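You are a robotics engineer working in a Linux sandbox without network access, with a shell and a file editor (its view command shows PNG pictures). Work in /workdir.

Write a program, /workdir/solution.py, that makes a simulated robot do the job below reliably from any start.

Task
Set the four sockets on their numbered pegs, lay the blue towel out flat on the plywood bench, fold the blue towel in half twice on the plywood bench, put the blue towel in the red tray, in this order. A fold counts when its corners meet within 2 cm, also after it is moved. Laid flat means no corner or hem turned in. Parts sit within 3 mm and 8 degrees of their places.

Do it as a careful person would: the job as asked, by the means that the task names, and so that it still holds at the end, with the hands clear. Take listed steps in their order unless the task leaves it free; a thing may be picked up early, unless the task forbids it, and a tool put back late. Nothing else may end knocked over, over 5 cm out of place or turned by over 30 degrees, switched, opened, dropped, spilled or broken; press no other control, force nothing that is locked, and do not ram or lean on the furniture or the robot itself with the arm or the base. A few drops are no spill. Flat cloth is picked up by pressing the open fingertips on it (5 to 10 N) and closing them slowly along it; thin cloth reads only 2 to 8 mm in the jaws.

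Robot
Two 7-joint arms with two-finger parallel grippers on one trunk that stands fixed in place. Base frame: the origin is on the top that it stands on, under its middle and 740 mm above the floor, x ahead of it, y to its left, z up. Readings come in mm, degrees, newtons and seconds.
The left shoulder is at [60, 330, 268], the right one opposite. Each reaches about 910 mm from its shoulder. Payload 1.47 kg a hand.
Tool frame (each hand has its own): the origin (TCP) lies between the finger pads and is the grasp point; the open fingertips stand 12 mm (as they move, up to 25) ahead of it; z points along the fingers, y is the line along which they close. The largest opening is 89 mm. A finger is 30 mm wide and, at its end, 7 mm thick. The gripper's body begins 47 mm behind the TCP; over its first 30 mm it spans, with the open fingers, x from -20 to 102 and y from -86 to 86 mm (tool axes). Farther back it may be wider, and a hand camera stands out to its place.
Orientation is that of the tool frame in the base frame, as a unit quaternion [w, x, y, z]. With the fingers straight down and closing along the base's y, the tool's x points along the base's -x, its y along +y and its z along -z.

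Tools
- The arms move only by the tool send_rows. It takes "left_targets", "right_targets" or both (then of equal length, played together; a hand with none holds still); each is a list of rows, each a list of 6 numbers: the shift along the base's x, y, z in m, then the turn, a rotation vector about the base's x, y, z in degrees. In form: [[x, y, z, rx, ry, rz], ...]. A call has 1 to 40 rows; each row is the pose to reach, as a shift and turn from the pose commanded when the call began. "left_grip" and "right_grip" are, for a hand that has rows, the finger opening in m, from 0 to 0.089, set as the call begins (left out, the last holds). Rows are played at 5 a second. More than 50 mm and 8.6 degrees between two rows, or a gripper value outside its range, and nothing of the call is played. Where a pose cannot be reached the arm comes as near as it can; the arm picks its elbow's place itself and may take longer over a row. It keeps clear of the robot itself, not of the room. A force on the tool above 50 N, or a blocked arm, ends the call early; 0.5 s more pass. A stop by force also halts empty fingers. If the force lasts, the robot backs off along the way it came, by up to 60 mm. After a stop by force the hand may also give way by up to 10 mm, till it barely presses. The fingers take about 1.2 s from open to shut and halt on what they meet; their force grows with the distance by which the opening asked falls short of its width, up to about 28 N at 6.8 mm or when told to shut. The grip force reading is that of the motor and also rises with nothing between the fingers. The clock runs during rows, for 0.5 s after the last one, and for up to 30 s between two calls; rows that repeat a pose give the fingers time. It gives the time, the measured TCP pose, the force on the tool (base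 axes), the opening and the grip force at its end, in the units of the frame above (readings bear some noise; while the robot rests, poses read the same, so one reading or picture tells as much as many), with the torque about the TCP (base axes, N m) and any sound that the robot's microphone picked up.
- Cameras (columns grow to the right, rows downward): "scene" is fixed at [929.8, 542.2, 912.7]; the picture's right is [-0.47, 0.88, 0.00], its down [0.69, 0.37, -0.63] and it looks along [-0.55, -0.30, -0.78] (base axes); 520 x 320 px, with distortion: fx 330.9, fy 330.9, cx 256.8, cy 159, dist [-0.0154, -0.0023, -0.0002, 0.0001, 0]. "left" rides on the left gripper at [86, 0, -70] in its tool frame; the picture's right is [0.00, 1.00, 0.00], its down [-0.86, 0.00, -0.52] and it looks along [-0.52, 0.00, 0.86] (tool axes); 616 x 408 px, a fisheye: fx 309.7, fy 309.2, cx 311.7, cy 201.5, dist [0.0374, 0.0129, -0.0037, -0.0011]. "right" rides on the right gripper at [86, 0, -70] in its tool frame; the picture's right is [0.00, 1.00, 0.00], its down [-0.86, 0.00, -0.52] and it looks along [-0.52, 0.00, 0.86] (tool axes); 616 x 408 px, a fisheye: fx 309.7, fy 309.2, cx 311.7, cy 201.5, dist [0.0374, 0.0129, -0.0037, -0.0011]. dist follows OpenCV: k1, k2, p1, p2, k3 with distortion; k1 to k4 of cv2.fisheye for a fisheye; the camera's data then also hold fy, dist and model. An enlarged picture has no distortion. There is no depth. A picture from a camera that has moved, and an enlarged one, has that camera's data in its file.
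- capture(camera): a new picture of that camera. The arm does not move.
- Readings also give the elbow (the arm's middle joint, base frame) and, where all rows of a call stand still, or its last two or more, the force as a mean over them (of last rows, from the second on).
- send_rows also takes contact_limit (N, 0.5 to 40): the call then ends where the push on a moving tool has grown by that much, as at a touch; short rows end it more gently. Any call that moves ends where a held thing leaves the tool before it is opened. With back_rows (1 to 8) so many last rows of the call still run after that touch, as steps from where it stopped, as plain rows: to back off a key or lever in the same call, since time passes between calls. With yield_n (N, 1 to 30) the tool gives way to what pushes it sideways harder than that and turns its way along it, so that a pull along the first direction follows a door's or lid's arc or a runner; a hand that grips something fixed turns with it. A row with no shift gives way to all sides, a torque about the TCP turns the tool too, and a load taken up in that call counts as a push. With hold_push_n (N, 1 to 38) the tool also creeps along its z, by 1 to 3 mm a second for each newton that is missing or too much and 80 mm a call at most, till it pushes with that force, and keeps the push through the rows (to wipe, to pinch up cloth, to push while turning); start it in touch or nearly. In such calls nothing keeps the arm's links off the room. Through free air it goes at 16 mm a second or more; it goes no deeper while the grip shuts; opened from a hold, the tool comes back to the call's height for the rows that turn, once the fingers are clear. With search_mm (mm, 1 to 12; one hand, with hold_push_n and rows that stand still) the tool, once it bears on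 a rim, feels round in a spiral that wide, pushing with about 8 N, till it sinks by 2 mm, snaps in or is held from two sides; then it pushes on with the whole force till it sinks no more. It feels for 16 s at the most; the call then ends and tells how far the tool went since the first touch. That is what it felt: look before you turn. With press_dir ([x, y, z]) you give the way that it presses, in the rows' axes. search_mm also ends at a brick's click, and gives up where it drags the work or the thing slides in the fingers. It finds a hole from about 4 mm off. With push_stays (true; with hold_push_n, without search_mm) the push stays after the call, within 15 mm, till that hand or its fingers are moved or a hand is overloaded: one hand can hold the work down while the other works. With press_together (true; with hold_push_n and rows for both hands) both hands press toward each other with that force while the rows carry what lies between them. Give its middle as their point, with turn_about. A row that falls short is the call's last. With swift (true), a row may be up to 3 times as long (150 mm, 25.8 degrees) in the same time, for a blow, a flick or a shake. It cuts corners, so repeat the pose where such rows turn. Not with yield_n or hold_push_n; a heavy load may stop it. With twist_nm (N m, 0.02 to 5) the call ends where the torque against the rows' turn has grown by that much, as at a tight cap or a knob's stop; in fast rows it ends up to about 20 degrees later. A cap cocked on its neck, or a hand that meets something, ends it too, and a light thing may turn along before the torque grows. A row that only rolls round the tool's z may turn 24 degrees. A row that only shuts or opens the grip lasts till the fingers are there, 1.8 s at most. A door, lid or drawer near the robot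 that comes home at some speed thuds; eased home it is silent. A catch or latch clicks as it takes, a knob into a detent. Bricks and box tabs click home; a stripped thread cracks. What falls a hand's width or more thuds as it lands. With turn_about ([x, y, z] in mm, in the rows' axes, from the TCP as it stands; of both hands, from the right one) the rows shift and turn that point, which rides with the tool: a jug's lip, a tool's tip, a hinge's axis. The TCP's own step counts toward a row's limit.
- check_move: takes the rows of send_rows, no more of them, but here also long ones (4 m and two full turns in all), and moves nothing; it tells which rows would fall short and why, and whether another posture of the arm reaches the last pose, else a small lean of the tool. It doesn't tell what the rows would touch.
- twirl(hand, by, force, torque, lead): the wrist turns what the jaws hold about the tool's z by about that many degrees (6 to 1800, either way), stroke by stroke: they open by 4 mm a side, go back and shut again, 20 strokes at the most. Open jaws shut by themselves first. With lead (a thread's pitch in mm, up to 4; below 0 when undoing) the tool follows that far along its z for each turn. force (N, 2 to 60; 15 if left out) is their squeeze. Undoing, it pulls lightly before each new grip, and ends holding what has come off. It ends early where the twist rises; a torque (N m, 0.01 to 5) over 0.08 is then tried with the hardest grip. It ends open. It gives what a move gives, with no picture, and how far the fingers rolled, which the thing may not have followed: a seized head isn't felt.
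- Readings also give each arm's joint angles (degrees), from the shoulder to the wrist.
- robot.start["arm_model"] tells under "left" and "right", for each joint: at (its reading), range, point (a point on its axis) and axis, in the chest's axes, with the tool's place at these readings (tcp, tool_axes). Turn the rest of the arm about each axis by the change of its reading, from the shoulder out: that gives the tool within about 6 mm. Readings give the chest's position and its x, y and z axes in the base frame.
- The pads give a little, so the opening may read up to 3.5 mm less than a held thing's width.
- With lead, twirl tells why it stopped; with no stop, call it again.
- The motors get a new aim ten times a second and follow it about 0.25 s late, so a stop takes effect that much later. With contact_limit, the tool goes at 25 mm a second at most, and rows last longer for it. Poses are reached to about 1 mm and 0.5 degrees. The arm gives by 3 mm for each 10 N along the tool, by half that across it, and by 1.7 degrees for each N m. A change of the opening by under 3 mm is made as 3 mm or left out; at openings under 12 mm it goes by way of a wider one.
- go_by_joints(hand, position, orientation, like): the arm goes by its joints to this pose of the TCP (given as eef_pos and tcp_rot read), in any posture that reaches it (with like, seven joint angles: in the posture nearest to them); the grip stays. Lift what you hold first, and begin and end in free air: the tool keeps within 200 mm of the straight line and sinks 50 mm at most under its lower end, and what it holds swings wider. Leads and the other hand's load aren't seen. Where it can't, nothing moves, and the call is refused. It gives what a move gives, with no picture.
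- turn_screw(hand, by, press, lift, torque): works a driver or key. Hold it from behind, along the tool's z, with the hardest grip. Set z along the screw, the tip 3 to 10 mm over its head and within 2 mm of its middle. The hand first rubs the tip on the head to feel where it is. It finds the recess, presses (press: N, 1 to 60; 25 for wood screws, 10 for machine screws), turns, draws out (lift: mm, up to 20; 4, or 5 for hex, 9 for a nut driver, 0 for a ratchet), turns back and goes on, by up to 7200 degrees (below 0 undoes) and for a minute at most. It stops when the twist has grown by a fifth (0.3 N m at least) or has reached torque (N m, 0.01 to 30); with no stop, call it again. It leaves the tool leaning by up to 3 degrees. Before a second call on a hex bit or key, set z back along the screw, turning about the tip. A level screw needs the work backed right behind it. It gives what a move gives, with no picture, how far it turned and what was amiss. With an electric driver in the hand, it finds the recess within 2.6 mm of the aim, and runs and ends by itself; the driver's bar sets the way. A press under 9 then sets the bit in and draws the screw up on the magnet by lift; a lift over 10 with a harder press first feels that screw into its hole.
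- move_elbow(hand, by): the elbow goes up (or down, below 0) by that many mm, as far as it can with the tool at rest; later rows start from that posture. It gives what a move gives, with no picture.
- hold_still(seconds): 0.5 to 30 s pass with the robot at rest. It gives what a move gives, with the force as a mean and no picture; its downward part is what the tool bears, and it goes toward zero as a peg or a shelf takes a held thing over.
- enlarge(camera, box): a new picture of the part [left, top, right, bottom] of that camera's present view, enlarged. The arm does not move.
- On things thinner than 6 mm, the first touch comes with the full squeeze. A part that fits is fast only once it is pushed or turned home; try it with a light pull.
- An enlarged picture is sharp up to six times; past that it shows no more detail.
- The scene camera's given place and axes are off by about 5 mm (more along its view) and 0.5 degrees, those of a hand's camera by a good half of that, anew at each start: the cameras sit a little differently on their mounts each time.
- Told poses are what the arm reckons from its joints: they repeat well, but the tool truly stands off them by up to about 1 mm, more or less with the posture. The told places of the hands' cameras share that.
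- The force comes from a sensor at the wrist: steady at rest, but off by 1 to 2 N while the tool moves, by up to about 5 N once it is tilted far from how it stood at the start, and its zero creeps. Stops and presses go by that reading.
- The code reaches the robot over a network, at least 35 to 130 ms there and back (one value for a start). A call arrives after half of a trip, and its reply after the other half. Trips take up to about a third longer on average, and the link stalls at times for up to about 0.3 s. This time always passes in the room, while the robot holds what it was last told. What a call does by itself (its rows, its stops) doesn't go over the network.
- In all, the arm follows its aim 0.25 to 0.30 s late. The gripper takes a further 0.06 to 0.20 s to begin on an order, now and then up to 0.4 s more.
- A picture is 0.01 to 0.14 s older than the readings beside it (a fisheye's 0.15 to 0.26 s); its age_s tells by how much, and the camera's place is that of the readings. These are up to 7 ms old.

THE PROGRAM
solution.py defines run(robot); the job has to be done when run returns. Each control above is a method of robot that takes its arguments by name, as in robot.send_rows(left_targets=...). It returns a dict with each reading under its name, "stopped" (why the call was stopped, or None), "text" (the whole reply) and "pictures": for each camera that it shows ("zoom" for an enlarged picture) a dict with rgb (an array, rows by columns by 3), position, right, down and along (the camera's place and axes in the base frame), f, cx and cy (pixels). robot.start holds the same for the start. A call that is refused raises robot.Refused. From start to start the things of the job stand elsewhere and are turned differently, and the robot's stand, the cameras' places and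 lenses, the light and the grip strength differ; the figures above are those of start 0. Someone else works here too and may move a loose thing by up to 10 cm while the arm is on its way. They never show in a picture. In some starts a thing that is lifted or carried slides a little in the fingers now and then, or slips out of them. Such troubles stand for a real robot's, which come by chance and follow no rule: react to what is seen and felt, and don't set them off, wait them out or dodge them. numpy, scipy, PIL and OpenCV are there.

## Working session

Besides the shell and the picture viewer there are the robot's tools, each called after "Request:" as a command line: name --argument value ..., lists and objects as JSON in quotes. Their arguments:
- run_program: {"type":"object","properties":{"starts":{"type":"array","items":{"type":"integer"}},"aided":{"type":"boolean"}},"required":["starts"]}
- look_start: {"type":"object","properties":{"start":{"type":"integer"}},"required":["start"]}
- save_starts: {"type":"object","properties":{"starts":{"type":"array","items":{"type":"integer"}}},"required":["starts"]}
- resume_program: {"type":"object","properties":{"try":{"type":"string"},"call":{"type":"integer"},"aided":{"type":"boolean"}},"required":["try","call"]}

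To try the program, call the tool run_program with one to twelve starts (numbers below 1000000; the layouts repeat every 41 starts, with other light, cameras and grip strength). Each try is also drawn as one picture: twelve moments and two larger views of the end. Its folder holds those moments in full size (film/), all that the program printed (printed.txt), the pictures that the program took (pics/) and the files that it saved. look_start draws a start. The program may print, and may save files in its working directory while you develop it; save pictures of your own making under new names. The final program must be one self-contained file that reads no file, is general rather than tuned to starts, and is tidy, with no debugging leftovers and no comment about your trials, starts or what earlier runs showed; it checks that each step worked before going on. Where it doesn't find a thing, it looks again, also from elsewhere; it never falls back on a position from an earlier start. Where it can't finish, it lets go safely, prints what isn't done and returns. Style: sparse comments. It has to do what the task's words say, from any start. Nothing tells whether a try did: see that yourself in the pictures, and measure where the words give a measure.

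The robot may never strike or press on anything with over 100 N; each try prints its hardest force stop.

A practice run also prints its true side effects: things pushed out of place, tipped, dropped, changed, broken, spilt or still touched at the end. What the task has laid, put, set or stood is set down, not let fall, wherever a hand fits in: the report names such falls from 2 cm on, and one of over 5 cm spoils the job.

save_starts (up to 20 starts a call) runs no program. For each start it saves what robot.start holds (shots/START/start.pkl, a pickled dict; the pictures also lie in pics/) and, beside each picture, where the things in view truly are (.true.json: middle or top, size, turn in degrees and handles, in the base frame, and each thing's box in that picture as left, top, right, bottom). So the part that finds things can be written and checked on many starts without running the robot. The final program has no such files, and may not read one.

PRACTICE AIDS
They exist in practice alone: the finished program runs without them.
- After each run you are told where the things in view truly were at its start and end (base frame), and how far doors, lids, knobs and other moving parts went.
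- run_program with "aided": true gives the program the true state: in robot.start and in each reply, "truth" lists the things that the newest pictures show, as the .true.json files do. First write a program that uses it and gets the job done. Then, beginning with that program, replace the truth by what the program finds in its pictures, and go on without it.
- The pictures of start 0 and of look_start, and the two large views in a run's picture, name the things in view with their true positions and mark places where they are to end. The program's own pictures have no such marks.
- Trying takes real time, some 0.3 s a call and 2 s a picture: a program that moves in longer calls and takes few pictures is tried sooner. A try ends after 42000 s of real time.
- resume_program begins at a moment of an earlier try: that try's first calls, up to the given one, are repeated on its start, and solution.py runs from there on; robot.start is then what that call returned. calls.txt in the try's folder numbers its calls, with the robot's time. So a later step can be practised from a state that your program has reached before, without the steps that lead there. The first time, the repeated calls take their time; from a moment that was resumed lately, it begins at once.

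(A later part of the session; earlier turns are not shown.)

Request:
run_program --starts '[205,206,208,209,210,211,212,213,214,218,222,235]' --aided true

```text
start 205: the program ran to its end; ended at 620 s after 358 calls; force stops 0; side effects: none; picture: runs/134_start205/film.png
truly, at the start (base frame, mm): thirteen millimetre socket middle [221.0, 5.0, 19.0], turned 171.0 degrees; seventeen millimetre socket middle [188.0, -43.0, 19.0], turned -121.0 degrees; nineteen millimetre socket middle [294.0, -32.0, 19.0], turned 137.0 degrees; twenty-four millimetre socket middle [128.0, 136.0, 19.0], turned -59.0 degrees; blue towel middle [443.0, 139.0, 16.0], its own corners [[408.0, 83.0, 1.0], [549.0, 162.0, 1.0], [514.0, 208.0, 23.0], [303.0, 75.0, 1.0]], 28% lying open; plywood bench top [318.0, 247.0, 0.0], turned 45.0 degrees; red tray top [542.0, 450.0, 4.0], turned 56.0 degrees; red tray middle [542.0, 450.0, 15.0], turned 56.0 degrees
truly, at the end (base frame, mm): thirteen millimetre socket middle [188.0, -191.0, 31.0], turned 133.0 degrees; seventeen millimetre socket middle [151.0, -154.0, 31.0], turned -131.0 degrees; nineteen millimetre socket middle [115.0, -117.0, 31.0], turned 136.0 degrees; twenty-four millimetre socket middle [78.0, -81.0, 31.0], turned 48.0 degrees; blue towel middle [553.0, 463.0, 8.0], its own corners [[422.0, 458.0, 5.0], [419.0, 463.0, 6.0], [423.0, 461.0, 8.0], [424.0, 464.0, 11.0]], 26% lying open; plywood bench top [318.0, 247.0, 0.0], turned 45.0 degrees; red tray top [542.0, 450.0, 4.0], turned 56.0 degrees; red tray middle [542.0, 450.0, 15.0], turned 56.0 degrees

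start 206: the program ran to its end; ended at 606 s after 401 calls; force stops 0; side effects: none; picture: runs/134_start206/film.png
truly, at the start (base frame, mm): thirteen millimetre socket middle [214.0, 53.0, 19.0], turned 105.0 degrees; seventeen millimetre socket middle [307.0, 3.0, 19.0], turned -24.0 degrees; nineteen millimetre socket middle [269.0, -128.0, 19.0], turned 45.0 degrees; twenty-four millimetre socket middle [165.0, 97.0, 19.0], turned -89.0 degrees; blue towel middle [378.0, 228.0, 15.0], its own corners [[322.0, 214.0, 1.0], [474.0, 193.0, 1.0], [456.0, 256.0, 13.0], [237.0, 257.0, 1.0]], 25% lying open; plywood bench top [318.0, 247.0, 0.0], turned 45.0 degrees; red tray top [630.0, 457.0, 4.0], turned 27.0 degrees; red tray middle [630.0, 457.0, 15.0], turned 27.0 degrees
truly, at the end (base frame, mm): thirteen millimetre socket middle [188.0, -191.0, 31.0], turned 135.0 degrees; seventeen millimetre socket middle [151.0, -154.0, 31.0], turned -45.0 degrees; nineteen millimetre socket middle [114.0, -117.0, 31.0], turned 134.0 degrees; twenty-four millimetre socket middle [78.0, -81.0, 31.0], turned -47.0 degrees; blue towel middle [646.0, 462.0, 8.0], its own corners [[526.0, 520.0, 5.0], [532.0, 529.0, 10.0], [527.0, 518.0, 10.0], [539.0, 526.0, 11.0]], 26% lying open; plywood bench top [318.0, 247.0, 0.0], turned 45.0 degrees; red tray top [630.0, 457.0, 4.0], turned 27.0 degrees; red tray middle [630.0, 457.0, 15.0], turned 27.0 degrees

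start 208: the program ran to its end; ended at 656 s after 433 calls; force stops 0; side effects: none; picture: runs/134_start208/film.png
truly, at the start (base frame, mm): thirteen millimetre socket middle [334.0, -87.0, 19.0], turned -30.0 degrees; seventeen millimetre socket middle [231.0, 64.0, 19.0], turned 93.0 degrees; nineteen millimetre socket middle [351.0, 40.0, 19.0], turned 35.0 degrees; twenty-four millimetre socket middle [140.0, -26.0, 19.0], turned 165.0 degrees; blue towel middle [390.0, 137.0, 18.0], its own corners [[348.0, 77.0, 3.0], [496.0, 156.0, 1.0], [451.0, 201.0, 21.0], [238.0, 85.0, 1.0]], 24% lying open; plywood bench top [318.0, 247.0, 0.0], turned 45.0 degrees; red tray top [616.0, 393.0, 4.0], turned 26.0 degrees; red tray middle [616.0, 393.0, 15.0], turned 26.0 degrees
truly, at the end (base frame, mm): thirteen millimetre socket middle [189.0, -191.0, 31.0], turned -45.0 degrees; seventeen millimetre socket middle [152.0, -154.0, 31.0], turned 135.0 degrees; nineteen millimetre socket middle [115.0, -117.0, 31.0], turned 45.0 degrees; twenty-four millimetre socket middle [78.0, -80.0, 31.0], turned -135.0 degrees; blue towel middle [630.0, 401.0, 7.0], its own corners [[514.0, 465.0, 7.0], [512.0, 462.0, 5.0], [520.0, 463.0, 11.0], [511.0, 461.0, 8.0]], 26% lying open; plywood bench top [318.0, 247.0, 0.0], turned 45.0 degrees; red tray top [616.0, 393.0, 4.0], turned 26.0 degrees; red tray middle [616.0, 393.0, 15.0], turned 26.0 degrees

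start 209: the program ran to its end; ended at 724 s after 427 calls; force stops 0; side effects: none; picture: runs/134_start209/film.png
truly, at the start (base frame, mm): thirteen millimetre socket middle [206.0, 113.0, 19.0], turned -134.0 degrees; seventeen millimetre socket middle [261.0, -33.0, 19.0], turned -46.0 degrees; nineteen millimetre socket middle [329.0, -20.0, 19.0], turned -150.0 degrees; twenty-four millimetre socket middle [84.0, 179.0, 19.0], turned 121.0 degrees; blue towel middle [428.0, 205.0, 19.0], its own corners [[410.0, 175.0, 1.0], [549.0, 215.0, 1.0], [517.0, 263.0, 1.0], [284.0, 240.0, 1.0]], 27% lying open; plywood bench top [318.0, 247.0, 0.0], turned 45.0 degrees; red tray top [557.0, 451.0, 4.0], turned 43.0 degrees; red tray middle [557.0, 451.0, 15.0], turned 43.0 degrees
truly, at the end (base frame, mm): thirteen millimetre socket middle [188.0, -191.0, 31.0], turned -135.0 degrees; seventeen millimetre socket middle [151.0, -154.0, 31.0], turned -45.0 degrees; nineteen millimetre socket middle [115.0, -117.0, 31.0], turned -135.0 degrees; twenty-four millimetre socket middle [78.0, -81.0, 31.0], turned -136.0 degrees; blue towel middle [568.0, 466.0, 8.0], its own corners [[441.0, 489.0, 11.0], [445.0, 494.0, 13.0], [439.0, 490.0, 5.0], [440.0, 494.0, 7.0]], 26% lying open; plywood bench top [318.0, 247.0, 0.0], turned 45.0 degrees; red tray top [557.0, 451.0, 4.0], turned 43.0 degrees; red tray middle [557.0, 451.0, 15.0], turned 43.0 degrees

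start 210: the program ran to its end; ended at 770 s after 489 calls; force stops 0; side effects: none; picture: runs/134_start210/film.png
truly, at the start (base frame, mm): thirteen millimetre socket middle [234.0, 83.0, 19.0], turned -156.0 degrees; seventeen millimetre socket middle [320.0, -147.0, 19.0], turned -44.0 degrees; nineteen millimetre socket middle [256.0, -164.0, 19.0], turned 147.0 degrees; twenty-four millimetre socket middle [294.0, -60.0, 19.0], turned 43.0 degrees; blue towel middle [423.0, 107.0, 16.0], its own corners [[388.0, 64.0, 1.0], [523.0, 133.0, 1.0], [485.0, 177.0, 15.0], [301.0, 42.0, 1.0]], 26% lying open; plywood bench top [318.0, 247.0, 0.0], turned 45.0 degrees; red tray top [637.0, 469.0, 4.0], turned 52.0 degrees; red tray middle [637.0, 469.0, 15.0], turned 52.0 degrees
truly, at the end (base frame, mm): thirteen millimetre socket middle [188.0, -190.0, 31.0], turned -134.0 degrees; seventeen millimetre socket middle [151.0, -154.0, 31.0], turned -44.0 degrees; nineteen millimetre socket middle [114.0, -117.0, 31.0], turned -135.0 degrees; twenty-four millimetre socket middle [78.0, -80.0, 31.0], turned 44.0 degrees; blue towel middle [399.0, 101.0, 2.0], its own corners [[351.0, -149.0, 1.0], [653.0, 181.0, 5.0], [431.0, 370.0, 1.0], [165.0, 24.0, 1.0]], 99% lying open; plywood bench top [318.0, 247.0, 0.0], turned 45.0 degrees; red tray top [637.0, 469.0, 4.0], turned 52.0 degrees
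TROUBLE late

start 211: the program ran to its end; ended at 812 s after 552 calls; force stops 0; side effects: none; picture: runs/134_start211/film.png
truly, at the start (base frame, mm): thirteen millimetre socket middle [365.0, -336.0, 19.0], turned 96.0 degrees; seventeen millimetre socket middle [238.0, -214.0, 19.0], turned -151.0 degrees; nineteen millimetre socket middle [218.0, -300.0, 19.0], turned 18.0 degrees; twenty-four millimetre socket middle [442.0, -166.0, 19.0], turned -63.0 degrees; blue towel middle [300.0, 21.0, 16.0], its own corners [[304.0, -41.0, 1.0], [362.0, 112.0, 1.0], [295.0, 125.0, 24.0], [248.0, -133.0, 1.0]], 25% lying open; plywood bench top [150.0, 0.0, 0.0], turned 90.0 degrees; red tray top [308.0, 428.0, 4.0], turned 98.0 degrees
truly, at the end (base frame, mm): thirteen millimetre socket middle [369.0, -402.0, 31.0], turned 89.0 degrees; seventeen millimetre socket middle [316.0, -402.0, 31.0], turned 179.0 degrees; nineteen millimetre socket middle [265.0, -402.0, 31.0], turned -1.0 degrees; twenty-four millimetre socket middle [213.0, -402.0, 31.0], turned -90.0 degrees; blue towel middle [358.0, -121.0, 5.0], its own corners [[421.0, -234.0, 6.0], [430.0, -228.0, 4.0], [436.0, -226.0, 14.0], [432.0, -208.0, 19.0]], 27% lying open; plywood bench top [150.0, 0.0, 0.0], turned 90.0 degrees; red tray top [308.0, 428.0, 4.0], turned 98.0 degrees
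TROUBLE late

start 212: the program ran to its end; ended at 1015 s after 627 calls; force stops 0; side effects: none; picture: runs/134_start212/film.png
truly, at the start (base frame, mm): thirteen millimetre socket middle [75.0, 16.0, 19.0], turned 43.0 degrees; seventeen millimetre socket middle [285.0, -185.0, 19.0], turned -86.0 degrees; nineteen millimetre socket middle [129.0, 147.0, 19.0], turned 145.0 degrees; twenty-four millimetre socket middle [236.0, -88.0, 19.0], turned -150.0 degrees; blue towel middle [381.0, 144.0, 16.0], its own corners [[341.0, 88.0, 1.0], [489.0, 168.0, 1.0], [450.0, 202.0, 24.0], [233.0, 95.0, 1.0]], 26% lying open; plywood bench top [318.0, 247.0, 0.0], turned 45.0 degrees; red tray top [602.0, 400.0, 4.0], turned 60.0 degrees; red tray middle [602.0, 400.0, 15.0], turned 60.0 degrees
truly, at the end (base frame, mm): thirteen millimetre socket middle [188.0, -191.0, 31.0], turned 137.0 degrees; seventeen millimetre socket middle [151.0, -154.0, 31.0], turned -45.0 degrees; nineteen millimetre socket middle [115.0, -117.0, 31.0], turned -134.0 degrees; twenty-four millimetre socket middle [78.0, -80.0, 31.0], turned -135.0 degrees; blue towel middle [365.0, 73.0, 2.0], its own corners [[614.0, 167.0, 1.0], [340.0, -187.0, 3.0], [105.0, -5.0, 1.0], [411.0, 326.0, 2.0]], 95% lying open; plywood bench top [318.0, 247.0, 0.0], turned 45.0 degrees; red tray top [602.0, 400.0, 4.0], turned 60.0 degrees; red tray middle [602.0, 400.0, 15.0], turned 60.0 degrees
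TROUBLE late

start 213: the program ran to its end; ended at 843 s after 518 calls; force stops 0; side effects: none; picture: runs/134_start213/film.png
truly, at the start (base frame, mm): thirteen millimetre socket middle [312.0, -146.0, 19.0], turned -10.0 degrees; seventeen millimetre socket middle [256.0, -12.0, 19.0], turned -64.0 degrees; nineteen millimetre socket middle [203.0, 128.0, 19.0], turned 95.0 degrees; twenty-four millimetre socket middle [286.0, -220.0, 19.0], turned 174.0 degrees; blue towel middle [320.0, 179.0, 17.0], its own corners [[280.0, 120.0, 1.0], [419.0, 197.0, 1.0], [382.0, 243.0, 15.0], [212.0, 154.0, 1.0]], 23% lying open; plywood bench top [318.0, 247.0, 0.0], turned 45.0 degrees; red tray top [605.0, 436.0, 4.0], turned 29.0 degrees; red tray middle [605.0, 436.0, 15.0], turned 29.0 degrees
truly, at the end (base frame, mm): thirteen millimetre socket middle [189.0, -191.0, 31.0], turned -45.0 degrees; seventeen millimetre socket middle [151.0, -154.0, 31.0], turned -45.0 degrees; nineteen millimetre socket middle [114.0, -117.0, 31.0], turned 139.0 degrees; twenty-four millimetre socket middle [78.0, -80.0, 31.0], turned -135.0 degrees; blue towel middle [305.0, -71.0, 5.0], its own corners [[288.0, -203.0, 6.0], [305.0, -198.0, 3.0], [284.0, -204.0, 2.0], [303.0, -182.0, 2.0]], 26% lying open; plywood bench top [318.0, 247.0, 0.0], turned 45.0 degrees; red tray top [605.0, 436.0, 4.0], turned 29.0 degrees
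TROUBLE late

start 214: the program ran to its end; ended at 958 s after 591 calls; force stops 0; side effects: none; picture: runs/134_start214/film.png
truly, at the start (base frame, mm): thirteen millimetre socket middle [237.0, -56.0, 19.0], turned 88.0 degrees; seventeen millimetre socket middle [283.0, -187.0, 19.0], turned -114.0 degrees; nineteen millimetre socket middle [133.0, 98.0, 19.0], turned -15.0 degrees; twenty-four millimetre socket middle [13.0, 152.0, 19.0], turned -4.0 degrees; blue towel middle [344.0, 145.0, 18.0], its own corners [[311.0, 124.0, 1.0], [454.0, 149.0, 1.0], [416.0, 209.0, 19.0], [205.0, 139.0, 1.0]], 24% lying open; plywood bench top [318.0, 247.0, 0.0], turned 45.0 degrees; red tray top [648.0, 537.0, 4.0], turned 30.0 degrees; red tray middle [648.0, 537.0, 15.0], turned 30.0 degrees
truly, at the end (base frame, mm): thirteen millimetre socket middle [188.0, -191.0, 31.0], turned 45.0 degrees; seventeen millimetre socket middle [151.0, -154.0, 31.0], turned -136.0 degrees; nineteen millimetre socket middle [114.0, -117.0, 31.0], turned 135.0 degrees; twenty-four millimetre socket middle [78.0, -81.0, 31.0], turned 45.0 degrees; blue towel middle [408.0, 73.0, 3.0], its own corners [[613.0, 185.0, 4.0], [358.0, -171.0, 1.0], [144.0, 25.0, 1.0], [491.0, 300.0, 12.0]], 84% lying open; plywood bench top [318.0, 247.0, 0.0], turned 45.0 degrees; red tray top [648.0, 537.0, 4.0], turned 30.0 degrees; red tray middle [648.0, 537.0, 15.0], turned 30.0 degrees
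TROUBLE late

start 218: the program ran to its end; ended at 596 s after 390 calls; force stops 0; side effects: none; picture: runs/134_start218/film.png
truly, at the start (base frame, mm): thirteen millimetre socket middle [444.0, -233.0, 19.0], turned 101.0 degrees; seventeen millimetre socket middle [431.0, -165.0, 19.0], turned -53.0 degrees; nineteen millimetre socket middle [367.0, -175.0, 19.0], turned -102.0 degrees; twenty-four millimetre socket middle [262.0, -132.0, 19.0], turned -151.0 degrees; blue towel middle [294.0, 134.0, 15.0], its own corners [[261.0, 77.0, 2.0], [385.0, 172.0, 1.0], [333.0, 204.0, 15.0], [176.0, 36.0, 1.0]], 25% lying open; plywood bench top [150.0, 100.0, 0.0], turned 90.0 degrees; red tray top [254.0, 539.0, 4.0], turned 78.0 degrees; red tray middle [254.0, 539.0, 15.0], turned 78.0 degrees
truly, at the end (base frame, mm): thirteen millimetre socket middle [369.0, -302.0, 31.0], turned 90.0 degrees; seventeen millimetre socket middle [316.0, -302.0, 31.0], turned -90.0 degrees; nineteen millimetre socket middle [264.0, -302.0, 31.0], turned -90.0 degrees; twenty-four millimetre socket middle [212.0, -302.0, 31.0], turned -177.0 degrees; blue towel middle [253.0, 555.0, 7.0], its own corners [[340.0, 458.0, 5.0], [344.0, 457.0, 8.0], [335.0, 455.0, 8.0], [335.0, 459.0, 11.0]], 27% lying open; plywood bench top [150.0, 100.0, 0.0], turned 90.0 degrees; red tray top [254.0, 539.0, 4.0], turned 78.0 degrees; red tray middle [254.0, 539.0, 15.0], turned 78.0 degrees

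start 222: the program ran to its end; ended at 1264 s after 805 calls; force stops 0; side effects: none; picture: runs/134_start222/film.png
truly, at the start (base frame, mm): thirteen millimetre socket middle [343.0, -196.0, 19.0], turned -128.0 degrees; seventeen millimetre socket middle [368.0, -134.0, 19.0], turned 174.0 degrees; nineteen millimetre socket middle [84.0, -220.0, 19.0], turned 65.0 degrees; twenty-four millimetre socket middle [267.0, -134.0, 19.0], turned -107.0 degrees; blue towel middle [312.0, 106.0, 16.0], its own corners [[297.0, 49.0, 1.0], [398.0, 173.0, 1.0], [345.0, 195.0, 23.0], [218.0, 18.0, 1.0]], 24% lying open; plywood bench top [150.0, 100.0, 0.0], turned 90.0 degrees; red tray top [301.0, 484.0, 4.0], turned 102.0 degrees; red tray middle [301.0, 484.0, 15.0], turned 102.0 degrees
truly, at the end (base frame, mm): thirteen millimetre socket middle [368.0, -302.0, 31.0], turned 178.0 degrees; seventeen millimetre socket middle [317.0, -302.0, 31.0], turned -180.0 degrees; nineteen millimetre socket middle [264.0, -302.0, 31.0], turned 90.0 degrees; twenty-four millimetre socket middle [212.0, -302.0, 31.0], turned -89.0 degrees; blue towel middle [317.0, 53.0, 17.0], its own corners [[360.0, -60.0, 1.0], [362.0, 27.0, 3.0], [335.0, 53.0, 21.0], [268.0, 44.0, 1.0]], 22% lying open; plywood bench top [150.0, 100.0, 0.0], turned 90.0 degrees; red tray top [301.0, 484.0, 4.0], turned 102.0 degrees
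TROUBLE late

start 235: the program ran to its end; ended at 703 s after 453 calls; force stops 0; side effects: none; picture: runs/134_start235/film.png
truly, at the start (base frame, mm): thirteen millimetre socket middle [77.0, -64.0, 19.0], turned 177.0 degrees; seventeen millimetre socket middle [326.0, -19.0, 19.0], turned 172.0 degrees; nineteen millimetre socket middle [406.0, -64.0, 19.0], turned -34.0 degrees; twenty-four millimetre socket middle [449.0, -269.0, 19.0], turned 143.0 degrees; blue towel middle [256.0, 136.0, 17.0], its own corners [[257.0, 70.0, 1.0], [326.0, 220.0, 1.0], [263.0, 226.0, 28.0], [223.0, -33.0, 1.0]], 26% lying open; plywood bench top [150.0, 100.0, 0.0], turned 90.0 degrees; red tray top [312.0, 412.0, 4.0], turned 91.0 degrees; red tray middle [312.0, 412.0, 15.0], turned 91.0 degrees
truly, at the end (base frame, mm): thirteen millimetre socket middle [368.0, -301.0, 31.0], turned -90.0 degrees; seventeen millimetre socket middle [316.0, -302.0, 31.0], turned 179.0 degrees; nineteen millimetre socket middle [265.0, -302.0, 31.0], turned -90.0 degrees; twenty-four millimetre socket middle [212.0, -302.0, 31.0], turned 177.0 degrees; blue towel middle [295.0, 425.0, 8.0], its own corners [[213.0, 328.0, 8.0], [214.0, 335.0, 10.0], [202.0, 328.0, 5.0], [206.0, 327.0, 6.0]], 27% lying open; plywood bench top [150.0, 100.0, 0.0], turned 90.0 degrees; red tray top [312.0, 412.0, 4.0], turned 91.0 degrees; red tray middle [312.0, 412.0, 15.0], turned 91.0 degrees
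```

```bash
cd /workdir && python3 sum.py 134 && wc -l src/*.py
```

```text
134_start205 S@160 #27:28% GM unpinch #37:76% spread unpinch #40:99%/f0.6 smooth #43:94%/f0.6 fold #47:25%/m4/g[2,5,11,6,7,10] stow #51:26%/m5/g[6,4,9,5,4,7] DONE END 619.9
134_start206 S@172 #36:24% GM unpinch #49:98%/f0.6 smooth #52:92%/f0.8 smooth #55:97%/f0.5 fold #59:26%/m8/g[11,10,8,16,7,9] stow #63:26%/m5/g[12,14,16,12,5,8] DONE END 605.6
134_start208 S@173 #36:24% GM M unpinch #50:96%/f1.3 flatten #52:96%/f0.7 smooth #55:92%/f0.9 smooth #58:96%/f0.6 fold #62:25%/m3/g[9,3,5,11,5,10] stow #66:25%/m3/g[4,10,5,10,7,3] DONE END 656.3
134_start209 S@148 #27:27% GM M unpinch #47:88%/f6.3 spread unpinch #50:98%/f0.9 smooth #53:99%/f0.6 fold #57:26%/m5/g[3,6,9,8,8,9] stow #61:25%/m4/g[7,5,6,11,6,8] DONE END 724.1
134_start210 S@160 #34:25% GM M M M M M unpinch #67:96%/f2.1 spread unpinch #70:99%/f1.2 spread unpinch #73:99%/f2.6 flatten !end late! END 769.6
134_start211 S@112 #27:24% Gcatch !a move was cut short: stopped in row 5 (right ha! #29:17% Gcatch !no corner was caught! #52:14% GM M unpinch #86:94%/f2.1 flatten #88:96%/f1.2 smooth #91:96%/f0.6 fold !end late! END 811.7
134_start212 S@235 #36:26% GM M M unpinch #57:95%/f1.4 flatten #59:98%/f0.6 smooth #62:100%/f0.6 fold #66:27%/m7/g[5,13,14] Gcatch !a move was cut short: stopped in row 8 (right ha! #68:24% GM M M unpinch !end late! END 1014.7
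134_start213 S@126 #27:22% GM M unpinch #43:81% GM unpinch #56:80% spread unpinch #59:98%/f1.3 flatten #61:98%/f1.3 spread unpinch #64:98%/f1.1 smooth #67:94%/f1.0 fold !end late! END 842.6
134_start214 S@138 #27:24% GM M unpinch #41:97%/f2.4 spread unpinch #44:98%/f2.4 flatten #46:98%/f1.4 spread unpinch #49:96%/f4.0 spread unpinch #52:89%/f2.6 flatten #54:90%/f2.5 flatten #56:90%/f2.5 GM M M unpinch !end late! END 957.6
134_start218 S@130 #30:25% GM unpinch #43:95%/f2.0 flatten #45:97%/f0.9 smooth #48:94%/f0.6 smooth #51:97%/f0.6 fold #55:26%/m8/g[9,4,8,10,8,10] stow #59:26%/m6/g[5,5,8,9,7,10] DONE END 595.4
134_start222 S@125 #28:24% GM M M M M M !no corner lies open! GM M M M M M !no corner lies open! GM M M M !a move was cut short: stopped in row 8 (right ha! !end late! END 1264.0
134_start235 S@165 #30:25% GM M unpinch #47:93%/f2.6 flatten #49:94%/f1.0 smooth #52:92%/f1.1 smooth #55:96%/f0.6 fold #59:26%/m6/g[2,5,8,7,5,9] stow #63:25%/m8/g[7,4,7,15,11,12] DONE END 703.2
   268 src/arms.py
   172 src/base.py
    93 src/bench.py
   243 src/cloth.py
    89 src/dbg.py
    63 src/dbg2.py
    38 src/edges.py
    84 src/eyes.py
   365 src/folder.py
    13 src/main.py
   402 src/sockets.py
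   272 src/things.py
   649 src/towel.py
  2751 total
```

```bash
cd /workdir && cat src/folder.py src/main.py
```

```text
class TowelFolder:
    def __init__(self, worker):
        self.worker, self.arms, self.eyes, self.bench = worker, worker.arms, worker.eyes, worker.bench
        self.hands = ClothHands(worker)
        self.fold_places, self.loose, self.led = [], None, np.zeros(2)
        self.tries = self.spreads = self.smoothings = self.lifts = self.stretched = 0
        self.stroked = []

    def do_all(self):
        self.begin()
        hand, mishaps = None, 0
        for _ in range(30):
            try:
                if hand:
                    self.gather(hand)
                if self.advance(self.look()):
                    return
                hand, mishaps = None, 0
            except Trouble:
                hand, mishaps = self.hands.keep_one(), mishaps + 1
                if not hand or not self.hands.holding[hand].corner or mishaps % 3 == 0:
                    hand = self.hands.let_go()
                if mishaps > 8 or self.lifts and not self.fold_places:
                    break
        self.hands.let_go()
        raise Trouble("the towel is not " + ("laid out and folded" if self.loose is None else "in the tray"))

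    def advance(self, sheet):
        """Checks how the towel lies and takes the next step; a spoilt fold is undone. Tells whether all is done."""
        if self.loose is not None and self.well_folded(sheet):
            if self.tray.gap(sheet.line).max() < 0:
                return True
            self.stow(sheet)
            return False
        self.loose, tips = None, sheet.ends()
        # Once lifted, the towel gives again along the diagonal by which it hung; so the other one is made the longer.
        shear = dist(tips[0].xy, tips[2].xy) - dist(tips[1].xy, tips[3].xy) + 12 * self.stretched
        if self.lifts > 1 or sheet.faults().max() > min(0.96 + 0.07 * self.tries, 1.45) + 0.3 * bool(self.smoothings):
            self.tries += 1
            self.open_out(sheet)
        elif abs(shear + 6 * self.stretched) > 14 and self.smoothings < 2:
            self.smooth(sheet, shear)
        else:
            self.lifts += 1
            self.fold(sheet)
        return False

    def open_out(self, sheet):
        """A ridge at a corner is stroked flat. What is turned under would be creased by that, and has to hang out."""
        hands, tips, faults = self.hands, sheet.ends(), sheet.faults()
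        k = faults.argmax()
        worst = tips[k]
        holds = self.hem_holds(sheet, tips[k ^ 2], tips[k ^ 3], 13) or self.hem_holds(sheet, worst, tips[k ^ 1], 17)
        if (self.lifts < 2 and faults[k] < 3 and all(dist(worst.xy, xy) > 80 for xy in self.stroked)
                and ((worst.xy - sheet.middle) @ self.led > 0 or sheet.streak(worst.xy) > 0.045 or self.spreads > 2)):
            self.flatten(sheet, worst)
        elif holds and self.spreads < 3:
            self.spread(sheet, holds)
        else:
            self.gather(*hands.take(self.first_holds(sheet)))

    def flatten(self, sheet, tip):
        self.stroked.append(tip.xy)
        self.hands.stroke(self.hands.singles(HANDS, Spot.on_corner(sheet, tip, 41, STROKE, 24)), 8)

    def smooth(self, sheet, shear):
        """Strokes two opposite corners apart."""
        self.smoothings += 1
        spots = [Spot.on_corner(sheet, tip, 46, PINCH, 30) for tip in sheet.ends()[int(shear > 0)::2]]
        self.hands.stroke(self.hands.pairs(*spots), min(18, abs(shear) / 2.6))

    def hem_holds(self, sheet, a, b, flaw):
        if max(a.flaw, b.flaw) < flaw and -26 < dist(a.xy, b.xy) - LONG < 10 and sheet.area > 0.6 * LONG * SHORT:
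            return self.hands.pairs(Spot.on_corner(sheet, a), Spot.on_corner(sheet, b))
        return []

    def well_folded(self, sheet):
        misfit = sheet.misfit(LONG / 2, SHORT / 2)
        if self.bench.lookup(self.bench.top, sheet.line).mean() < 0.85:
            return misfit < 26  # It droops over the bench's edge.
        return misfit < 11 and sheet.streak(max(sheet.corners(), key=self.loose.dot)) < 0.07

    def begin(self):
        bench, pictures = self.bench, self.worker.survey(VIEWS)
        bench.draw(pictures)
        if not bench.tray.any():
            raise Trouble("the tray was not found")
        self.tray = Tray(pictures, bench.grid.xy(np.argwhere(bench.tray).mean(0)[::-1]))
        self.hands.map_room(self.tray)
        cells = np.argwhere(bench.cloth)[:, ::-1]
        self.near = bench.grid.xy(cells.mean(0)) if len(cells) else self.hands.centre
        self.axis = toward(90)
        self.plan_folds()

    def overhead(self, xy, z):
        arms, free, options = self.arms, [hand for hand in HANDS if hand not in self.hands.holding], []
        for hand, yaw, pitch in itertools.product(free, range(-180, 180, 15), (16, 30, 44)):
            back = 63 + (pitch - 16) * (z + 70) / 55
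            p = pitched(xy - back * toward(yaw), z, arms.easy_yaw(hand, xy, yaw), pitch)
            cost = arms.strain(hand, p) + 6 * (toward(yaw) @ self.axis) ** 2 + dist(arms.aim[hand][:2], xy) / 400
            options.append((cost + (pitch - 16) / 3, hand, p))
        for afresh in (False, True):
            for _, hand, p in cheapest(options, 10):
                if other(hand) in free:
                    self.worker.park(other(hand))
                if afresh or arms.astray(hand):
                    self.worker.park(hand)
                way = [arms.here(hand, z=max(arms.aim[hand][2], TRAVEL)), p]
                if arms.possible({hand: way}):
                    arms.move(hand, *way, grip=OPEN)
                    return self.eyes.look(hand)
        raise Trouble("there is no view of the towel")

    def look(self):
        pictures, xy = [], self.near
        for _ in range(4):
            pictures.append(self.overhead(xy, 400 if self.loose is None else 270))
            sheet = Sheet(self.bench, pictures, self.near)
            self.near, self.axis = sheet.middle, sheet.axis
            if not len(sheet.hidden):
                break
            xy = (sheet.middle + sheet.hidden[len(sheet.hidden) // 2]) / 2
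        return sheet

    def lay(self, shape, drag, sides, onward, last=7):
        place = self.hands.lay(self.hands.lay_places(shape, drag, sides, onward, last))
        self.near, self.axis = place.end - np.mean([t for _, t in shape]) * place.n, toward(place.angle)
        return place.n

    def first_holds(self, sheet):
        """Well inside the outline, since a pinch at a tucked edge would crease it for good."""
        hands, middle = self.hands, sheet.line.mean(0)
        radius = np.clip(250 * (sheet.area / LONG / SHORT - 0.3), 0, 130)
        places = [(max(0, 45 - sheet.depth(xy)) / 2 + abs(dist(xy, middle) - radius) / 10
                   + min(hands.awkward(hand, xy) for hand in HANDS) / 4 + hands.cramped(xy, 60), xy)
                  for xy in Grid(middle, 160, 16).points()[..., :2].reshape(-1, 2) if sheet.depth(xy) > 12]
        for (cost, xy), turn in itertools.product(cheapest(places, 12), (0, 45, -45, 90)):
            yield from hands.singles(HANDS, Spot.anywhere(xy, heading(sheet.axis) + turn), cost + abs(turn) / 90)

    def hold_diagonal(self, hand):
        """From one hold to two opposite corners. Names the hand that caught the second, which is never wound up."""
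        hands, opening = self.hands, OPEN
        for _ in range(4):
            hands.catch(hand, opening)
            length = hands.level(hand)
            if hands.holding[hand].corner:
                if length > 465:
                    self.arms.follow(hands.abreast([(hands.spot, 90, length + 3, 316)], hands.turns()))
                    return other(hand)
                opening = 44  # The towel hangs doubled; narrow jaws take one corner of a pair.
            hands.release([hand])
            hand = other(hand)
        hands.let_go()
        raise Trouble("no two corners were found")

    def gather(self, hand):
        """Lays the towel down doubled along a diagonal, and opens it by the long hem of the upper half."""
        hands = self.hands
        self.loose, self.spreads = None, 0

        def onward(place):
            """Drawn toward the robot, the wanted half more often ends on top."""
            return hands.awkward(other(hand), place(-110 * self.worker.side(hand), 110)) + (place(0, 0) - place(0, 3))[:, 0]

        for flaw in (10, 14, 18, 18, 22, 22):
            hand = self.hold_diagonal(hand)
            half = hands.line()[2] / 2 + 25
            n = self.lay([(half, -15), (120, 220), (-120, 220), (-half, -15)], 50, (1, -1), onward)
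            hem = self.take_peak(other(hand), n, flaw)
            if hem:
                self.stretched = -np.sign(across(hem.along) @ hem.inside)
                return self.lay_open(hem.inside, 440)
        raise Trouble("no corner lies open")

    def take_peak(self, hand, n, flaw):
        """This hand lets go and takes the far end of the other's long hem, if that lies open."""
        hands, middle = self.hands, self.hands.line()[0]
        kept = tips_of(self.arms.aim[other(hand)])[:2]
        hands.release([hand])
        guess = middle + 110 * unit(middle - kept) - 150 * n
        picture = self.overhead(guess + 30 * n, 260)
        sheet = Sheet(self.bench, [picture], guess, half=300, step=1.0)
        hems = [hem for hem in sheet.hems(flaw, 48) if 320 < dist(hem.tip.xy, kept) < 470
                and (middle - hem.tip.xy) @ n > 70 and hem.tip.inward @ n > 0.4]
        hem = max(hems, key=lambda hem: hem.along @ unit(kept - middle), default=None)
        if hem is None or sheet.covered(hem, picture):
            return None
        hands.take(hands.singles([hand], Spot.on_corner(sheet, hem.tip)))
        return hem

    def spread(self, sheet, holds):
        """Lays the towel out anew from the two ends of a long hem."""
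        hands = self.hands
        self.spreads += 1
        hands.take(holds)
        self.lay_open(sheet.middle - hands.line()[0], max(hands.line()[2] + 9, LONG - 52))

    def lay_open(self, inside, longest):
        """The held hem leads, so that it is not turned over."""
        hands = self.hands
        side = -np.sign(across(toward(hands.line()[1])) @ inside)
        hands.hoist(310, longest)

        def onward(place):
            return hands.awkward_pair(place(0, -40), place(0, 230)) + hands.awkward_pair(place(190, 215), place(-190, 215)) / 4

        self.led = self.lay([(225, -60), (225, 262), (-225, 262), (-225, -60)], 70, [side], onward, 26)
        self.stroked, self.smoothings, self.lifts = [], 0, 0
        hands.unpinch(self.led)

    def overhangs(self, ends, inward, step):
        """Cost and landing for the places along this side of the bench where both folds can be made."""
        arms, hands, edges = self.arms, self.hands, np.linspace(*ends, int(dist(*ends) / step))
        for edge, skew, keeper in itertools.product(edges, (20, -20, 25, -25, 33, -33, 45, -45), HANDS):
            place, hand = Overhang(edge, inward, skew, keeper), other(keeper)
            if abs(place.angle - 90) > 115 or arms.radius(hand, place.near) > 720:
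                continue
            hems = np.linspace(place.near, place.far, 7)
            cost = hands.hemmed_in(np.linspace(hems - 90 * place.n, hems + LONG / 2 * place.n, 7), 45).max()
            if cost < 18:
                cost += abs(skew) / 10 + (max(0, abs(place.angle - 90) - 60) / 20) ** 2
                for h, xy in zip((keeper, keeper, hand), place.holds + place.holds[1:]):
                    cost += hands.toil(h, hands.aloft(h, xy, 8, arms.easy_yaw(h, xy, place.angle, 180)))
                middle, angle, span, z = place.stations(SHORT - 2 * INSET)[0]
                if cost < math.inf and max(arms.radius(h, middle + self.worker.side(h) * span / 2 * toward(angle)) for h in HANDS) < 880:
                    yield cost + min((more + hands.worst(hand, [bite.way[1], over[2], over[-1]])
                                      for more, bite, over in place.taking(arms)), default=math.inf), place

    def find_edge(self, edge, inward):
        """A close view of the bench's edge corrects this point on it."""
        picture = self.overhead(edge + 70 * inward, 300)
        line = at(edge, 0) + np.outer(np.arange(-120, 121, 4), at(across(inward), 0))
        points = line + np.arange(-30, 31)[:, None, None] * at(inward, 0)
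        wood = picture.sample(points, woody(picture).astype(np.float32)).mean(1)
        return edge + (ndimage.gaussian_filter1d(wood, 2, order=1).argmax() - 30) * inward

    def sides(self):
        """The ends of each side of the bench, and its inward direction."""
        corners = self.bench.corners
        return [(ends, unit(corners.mean(0) - ends.mean(0))) for ends in np.stack([corners, np.roll(corners, -1, 0)], 1)]

    def plan_folds(self):
        for step in (30, 8):
            for _, place in cheapest((option for side in self.sides() for option in self.overhangs(*side, step)), 1):
                ends = self.find_edge(place.edge, place.inward) + np.outer((-60, 60), across(place.inward))
                self.fold_places = cheapest(self.overhangs(ends, place.inward, 8), 50)
            if self.fold_places:
                return

    def twist(self, place, turns):
        """The cost to the last joints of folding there, if the hands are turned so against the line between them."""
        keeper, yaws = place.keeper, {hand: place.angle + turns[hand] for hand in HANDS}
        return sum((abs(yaw - self.arms.azimuth(hand, xy)) / 100) ** 6 for hand, yaw, xy in (
            (keeper, yaws[keeper], place.holds[0]), (keeper, yaws[keeper] - 180 * place.sense, place.holds[1]),
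            (other(keeper), yaws[other(keeper)], place.holds[1])))

    def fold(self, sheet):
        """Lifts the towel by the line across its middle, lays the two halves down together and folds that across."""
        @functools.cache
        def onward(*turns):
            return min((cost + self.twist(place, dict(zip(HANDS, turns))) for cost, place in self.fold_places), default=math.inf)

        hands, options = self.hands, []
        for sides in itertools.permutations(sheet.corners().reshape(2, 2, 2)):
            left, right = Spot.mid_hem(sheet, *sides), Spot.mid_hem(sheet, *sides[::-1])
            options += [(cost + onward(*(round(p[3] - 90 - wrap(right.inward - 90)) for p, _ in grips.values())), grips)
                        for cost, grips in hands.pairings(left, right)]
        hands.take(options)
        hands.hoist(LONG / 2 + 23, SHORT - 2 * INSET + 10)
        place = hands.lay((cost + self.twist(place, hands.turns()), place) for cost, place in self.fold_places)
        place.holds = [tips_of(self.arms.aim[hand])[:2] for hand in (place.keeper, other(place.keeper))]
        self.near, self.axis = (place.end + place.far) / 2, place.out
        hands.release([other(place.keeper)], -40 * place.out)
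        self.find_pairs(place)
        hands.turn_over(place)
        self.axis, self.loose = place.n, unit(place.far - place.end)

    def find_pairs(self, place):
        """Where the doubled towel's corners really are; the jutting ones droop."""
        picture = self.overhead(place.near - 80 * place.out + 30 * place.n, 260)
        near, far = (max(Sheet(self.bench, [picture], self.near, z, 330, 1.0).line, key=lambda xy: xy @ (way - place.n))
                     for z, way in ((-20, place.out), (2, -place.out)))
        near = near + np.clip((place.near - near) @ place.inward, -35, 35) * place.inward
        if dist(near, place.near) > 25 or dist(far, place.far) > 25:
            raise Trouble("the first fold does not lie true")
        place.near, place.far = (place.near + near) / 2, (place.far + far) / 2

    def find_tray(self):
        tray = Tray([self.overhead(self.tray.middle, 380)], self.tray.middle)
        if tray.sure and max(dist(tray.middle, self.tray.middle), 2 * abs(wrap(tray.yaw - self.tray.yaw, 180))) > 10:
            self.tray = tray
            self.hands.map_room(tray)

    def bites(self, packet, edge, inward):
        """Cost, hand and bite for each way to take the corners of a packet that juts out here."""
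        arms, hands = self.arms, self.hands
        run = min(packet.axes, key=lambda way: abs(way @ inward))
        for hand, slant, lean, camera in itertools.product(HANDS, (13, 20, 35), (62, 50), (90, -90)):
            cost = hands.awkward(hand, self.tray.middle)
            if cost < 20 and arms.radius(hand, edge) < 720:
                fingers = toward(slant) @ [run, inward]
                bite = Bite(packet.corner + (42 - slant / 3) * run + (JUT - 19) * inward, edge, inward, 80,
                            arms.easy_yaw(hand, edge, heading(fingers) + camera), lean * fingers)
                if bite.short < 9:
                    yield cost + hands.worst(hand, bite.way[1:3]) + (62 - lean) / 4 + max(0, bite.short) / 2, hand, bite

    def brinks(self, packet):
        """Cost, place on the bench's edge, middle and turn for the ways to slide the packet out over it."""
        place = self.fold_places[0][1]
        for way, along in itertools.product(packet.axes, range(-600, 601, 25)):
            edge, turn = place.edge + along * across(place.inward), wrap(heading(place.inward) - heading(way))
            middle = edge - JUT * place.inward + turned(packet.middle - packet.corner, turn)
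            stages = [packet.moved(packet.middle + s * (middle - packet.middle), s * turn) for s in np.linspace(0.1, 1, 10)]
            cost = self.hands.hemmed_in(np.array([stage.cover() for stage in stages]), 40).max() + self.hands.cramped(middle, 30)
            if cost < 10:
                cost += min((more for more, *_ in self.bites(stages[-1], edge, place.inward)), default=math.inf)
                yield cost + abs(turn) / 40 + dist(middle, packet.middle) / 300, edge, middle, turn

    def stow(self, sheet):
        """Slides the packet till it juts out over the bench's edge; from there it is carried by all its four corners."""
        hands, inward = self.hands, self.fold_places[0][1].inward
        frame = sheet.frame(LONG / 2, SHORT / 2)
        k = np.argmax(frame @ self.loose)
        packet = Packet(frame.mean(0), unit(frame[3 - k] - frame[k]), unit(frame[k ^ 1] - frame[k]))
        near = sheet.line[np.linalg.norm(sheet.line - packet.corner, axis=1) < 45]
        packet = packet.moved(packet.middle + ((near - packet.corner) @ packet.axes.T).min(0) @ packet.axes, 0)
        self.find_tray()
        for _, edge, middle, turn in cheapest(self.brinks(packet), 1):
            brink = self.find_edge(edge, inward)
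            goal = packet.moved(middle + brink - edge, turn)
            spot = Spot(packet.middle, heading(packet.axes[1]), 0, lambda seen: packet.middle + sheet.slide(seen, *frame), PUSH)
            hands.slide(spot, goal.middle, turn)
            self.expect(goal)
            return self.carry(goal, brink, inward)
        raise Trouble("there is no room to take the towel up")

    def expect(self, packet):
        self.near, self.axis, self.loose = packet.middle, packet.axes[1], -packet.way(DIAGONAL)

    def carry(self, packet, edge, inward):
        arms, hands, options = self.arms, self.hands, []
        for cost, hand, bite in cheapest(self.bites(packet, edge, inward), 8):
            ways = cheapest(hands.carryings(hand, packet, bite, self.tray))
            options += [(cost + more / 3, hand, bite, up, ways) for more, _, up, _ in ways[:1]]
        for (_, hand, bite, up, ways), afresh in itertools.product(cheapest(options), (False, True)):
            self.worker.park(other(hand))
            if afresh or arms.astray(hand):
                self.worker.park(hand)
            if arms.possible({hand: bite.way + up}):
                hands.bite(hand, bite, 4)
                arms.move(hand, *up, speed=150)
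                return self.put_in(hand, ways)
        raise Trouble("the corners are out of reach")

    def put_in(self, hand, ways):
        arms, hands = self.arms, self.hands
        for _, goal, _, down in ways:
            arms.lift_elbow(hand)
            over = hands.way_round(hand, down[0])
            if arms.possible({hand: over + down}) and not arms.attempt({hand: over}, speed=150) and arms.possible({hand: down}):
                hands.check_hold()
                self.expect(goal)
                arms.move(hand, *down, speed=110)
                return hands.slip_out(hand)
        raise Trouble("the tray is out of reach")
def run(robot):
    worker = Worker(robot)
    steps = [("setting the sockets on their pegs", SocketSetter(worker).set_all),
             ("laying out, folding and stowing the towel", TowelFolder(worker).do_all)]
    try:
        while steps:
            steps[0][1]()
            del steps[0]
    except Trouble as trouble:
        print(f"Not done: {'; '.join(name for name, _ in steps)} ({trouble}).")
    for hand in HANDS:
        with contextlib.suppress(Trouble):
            worker.park(hand)
```

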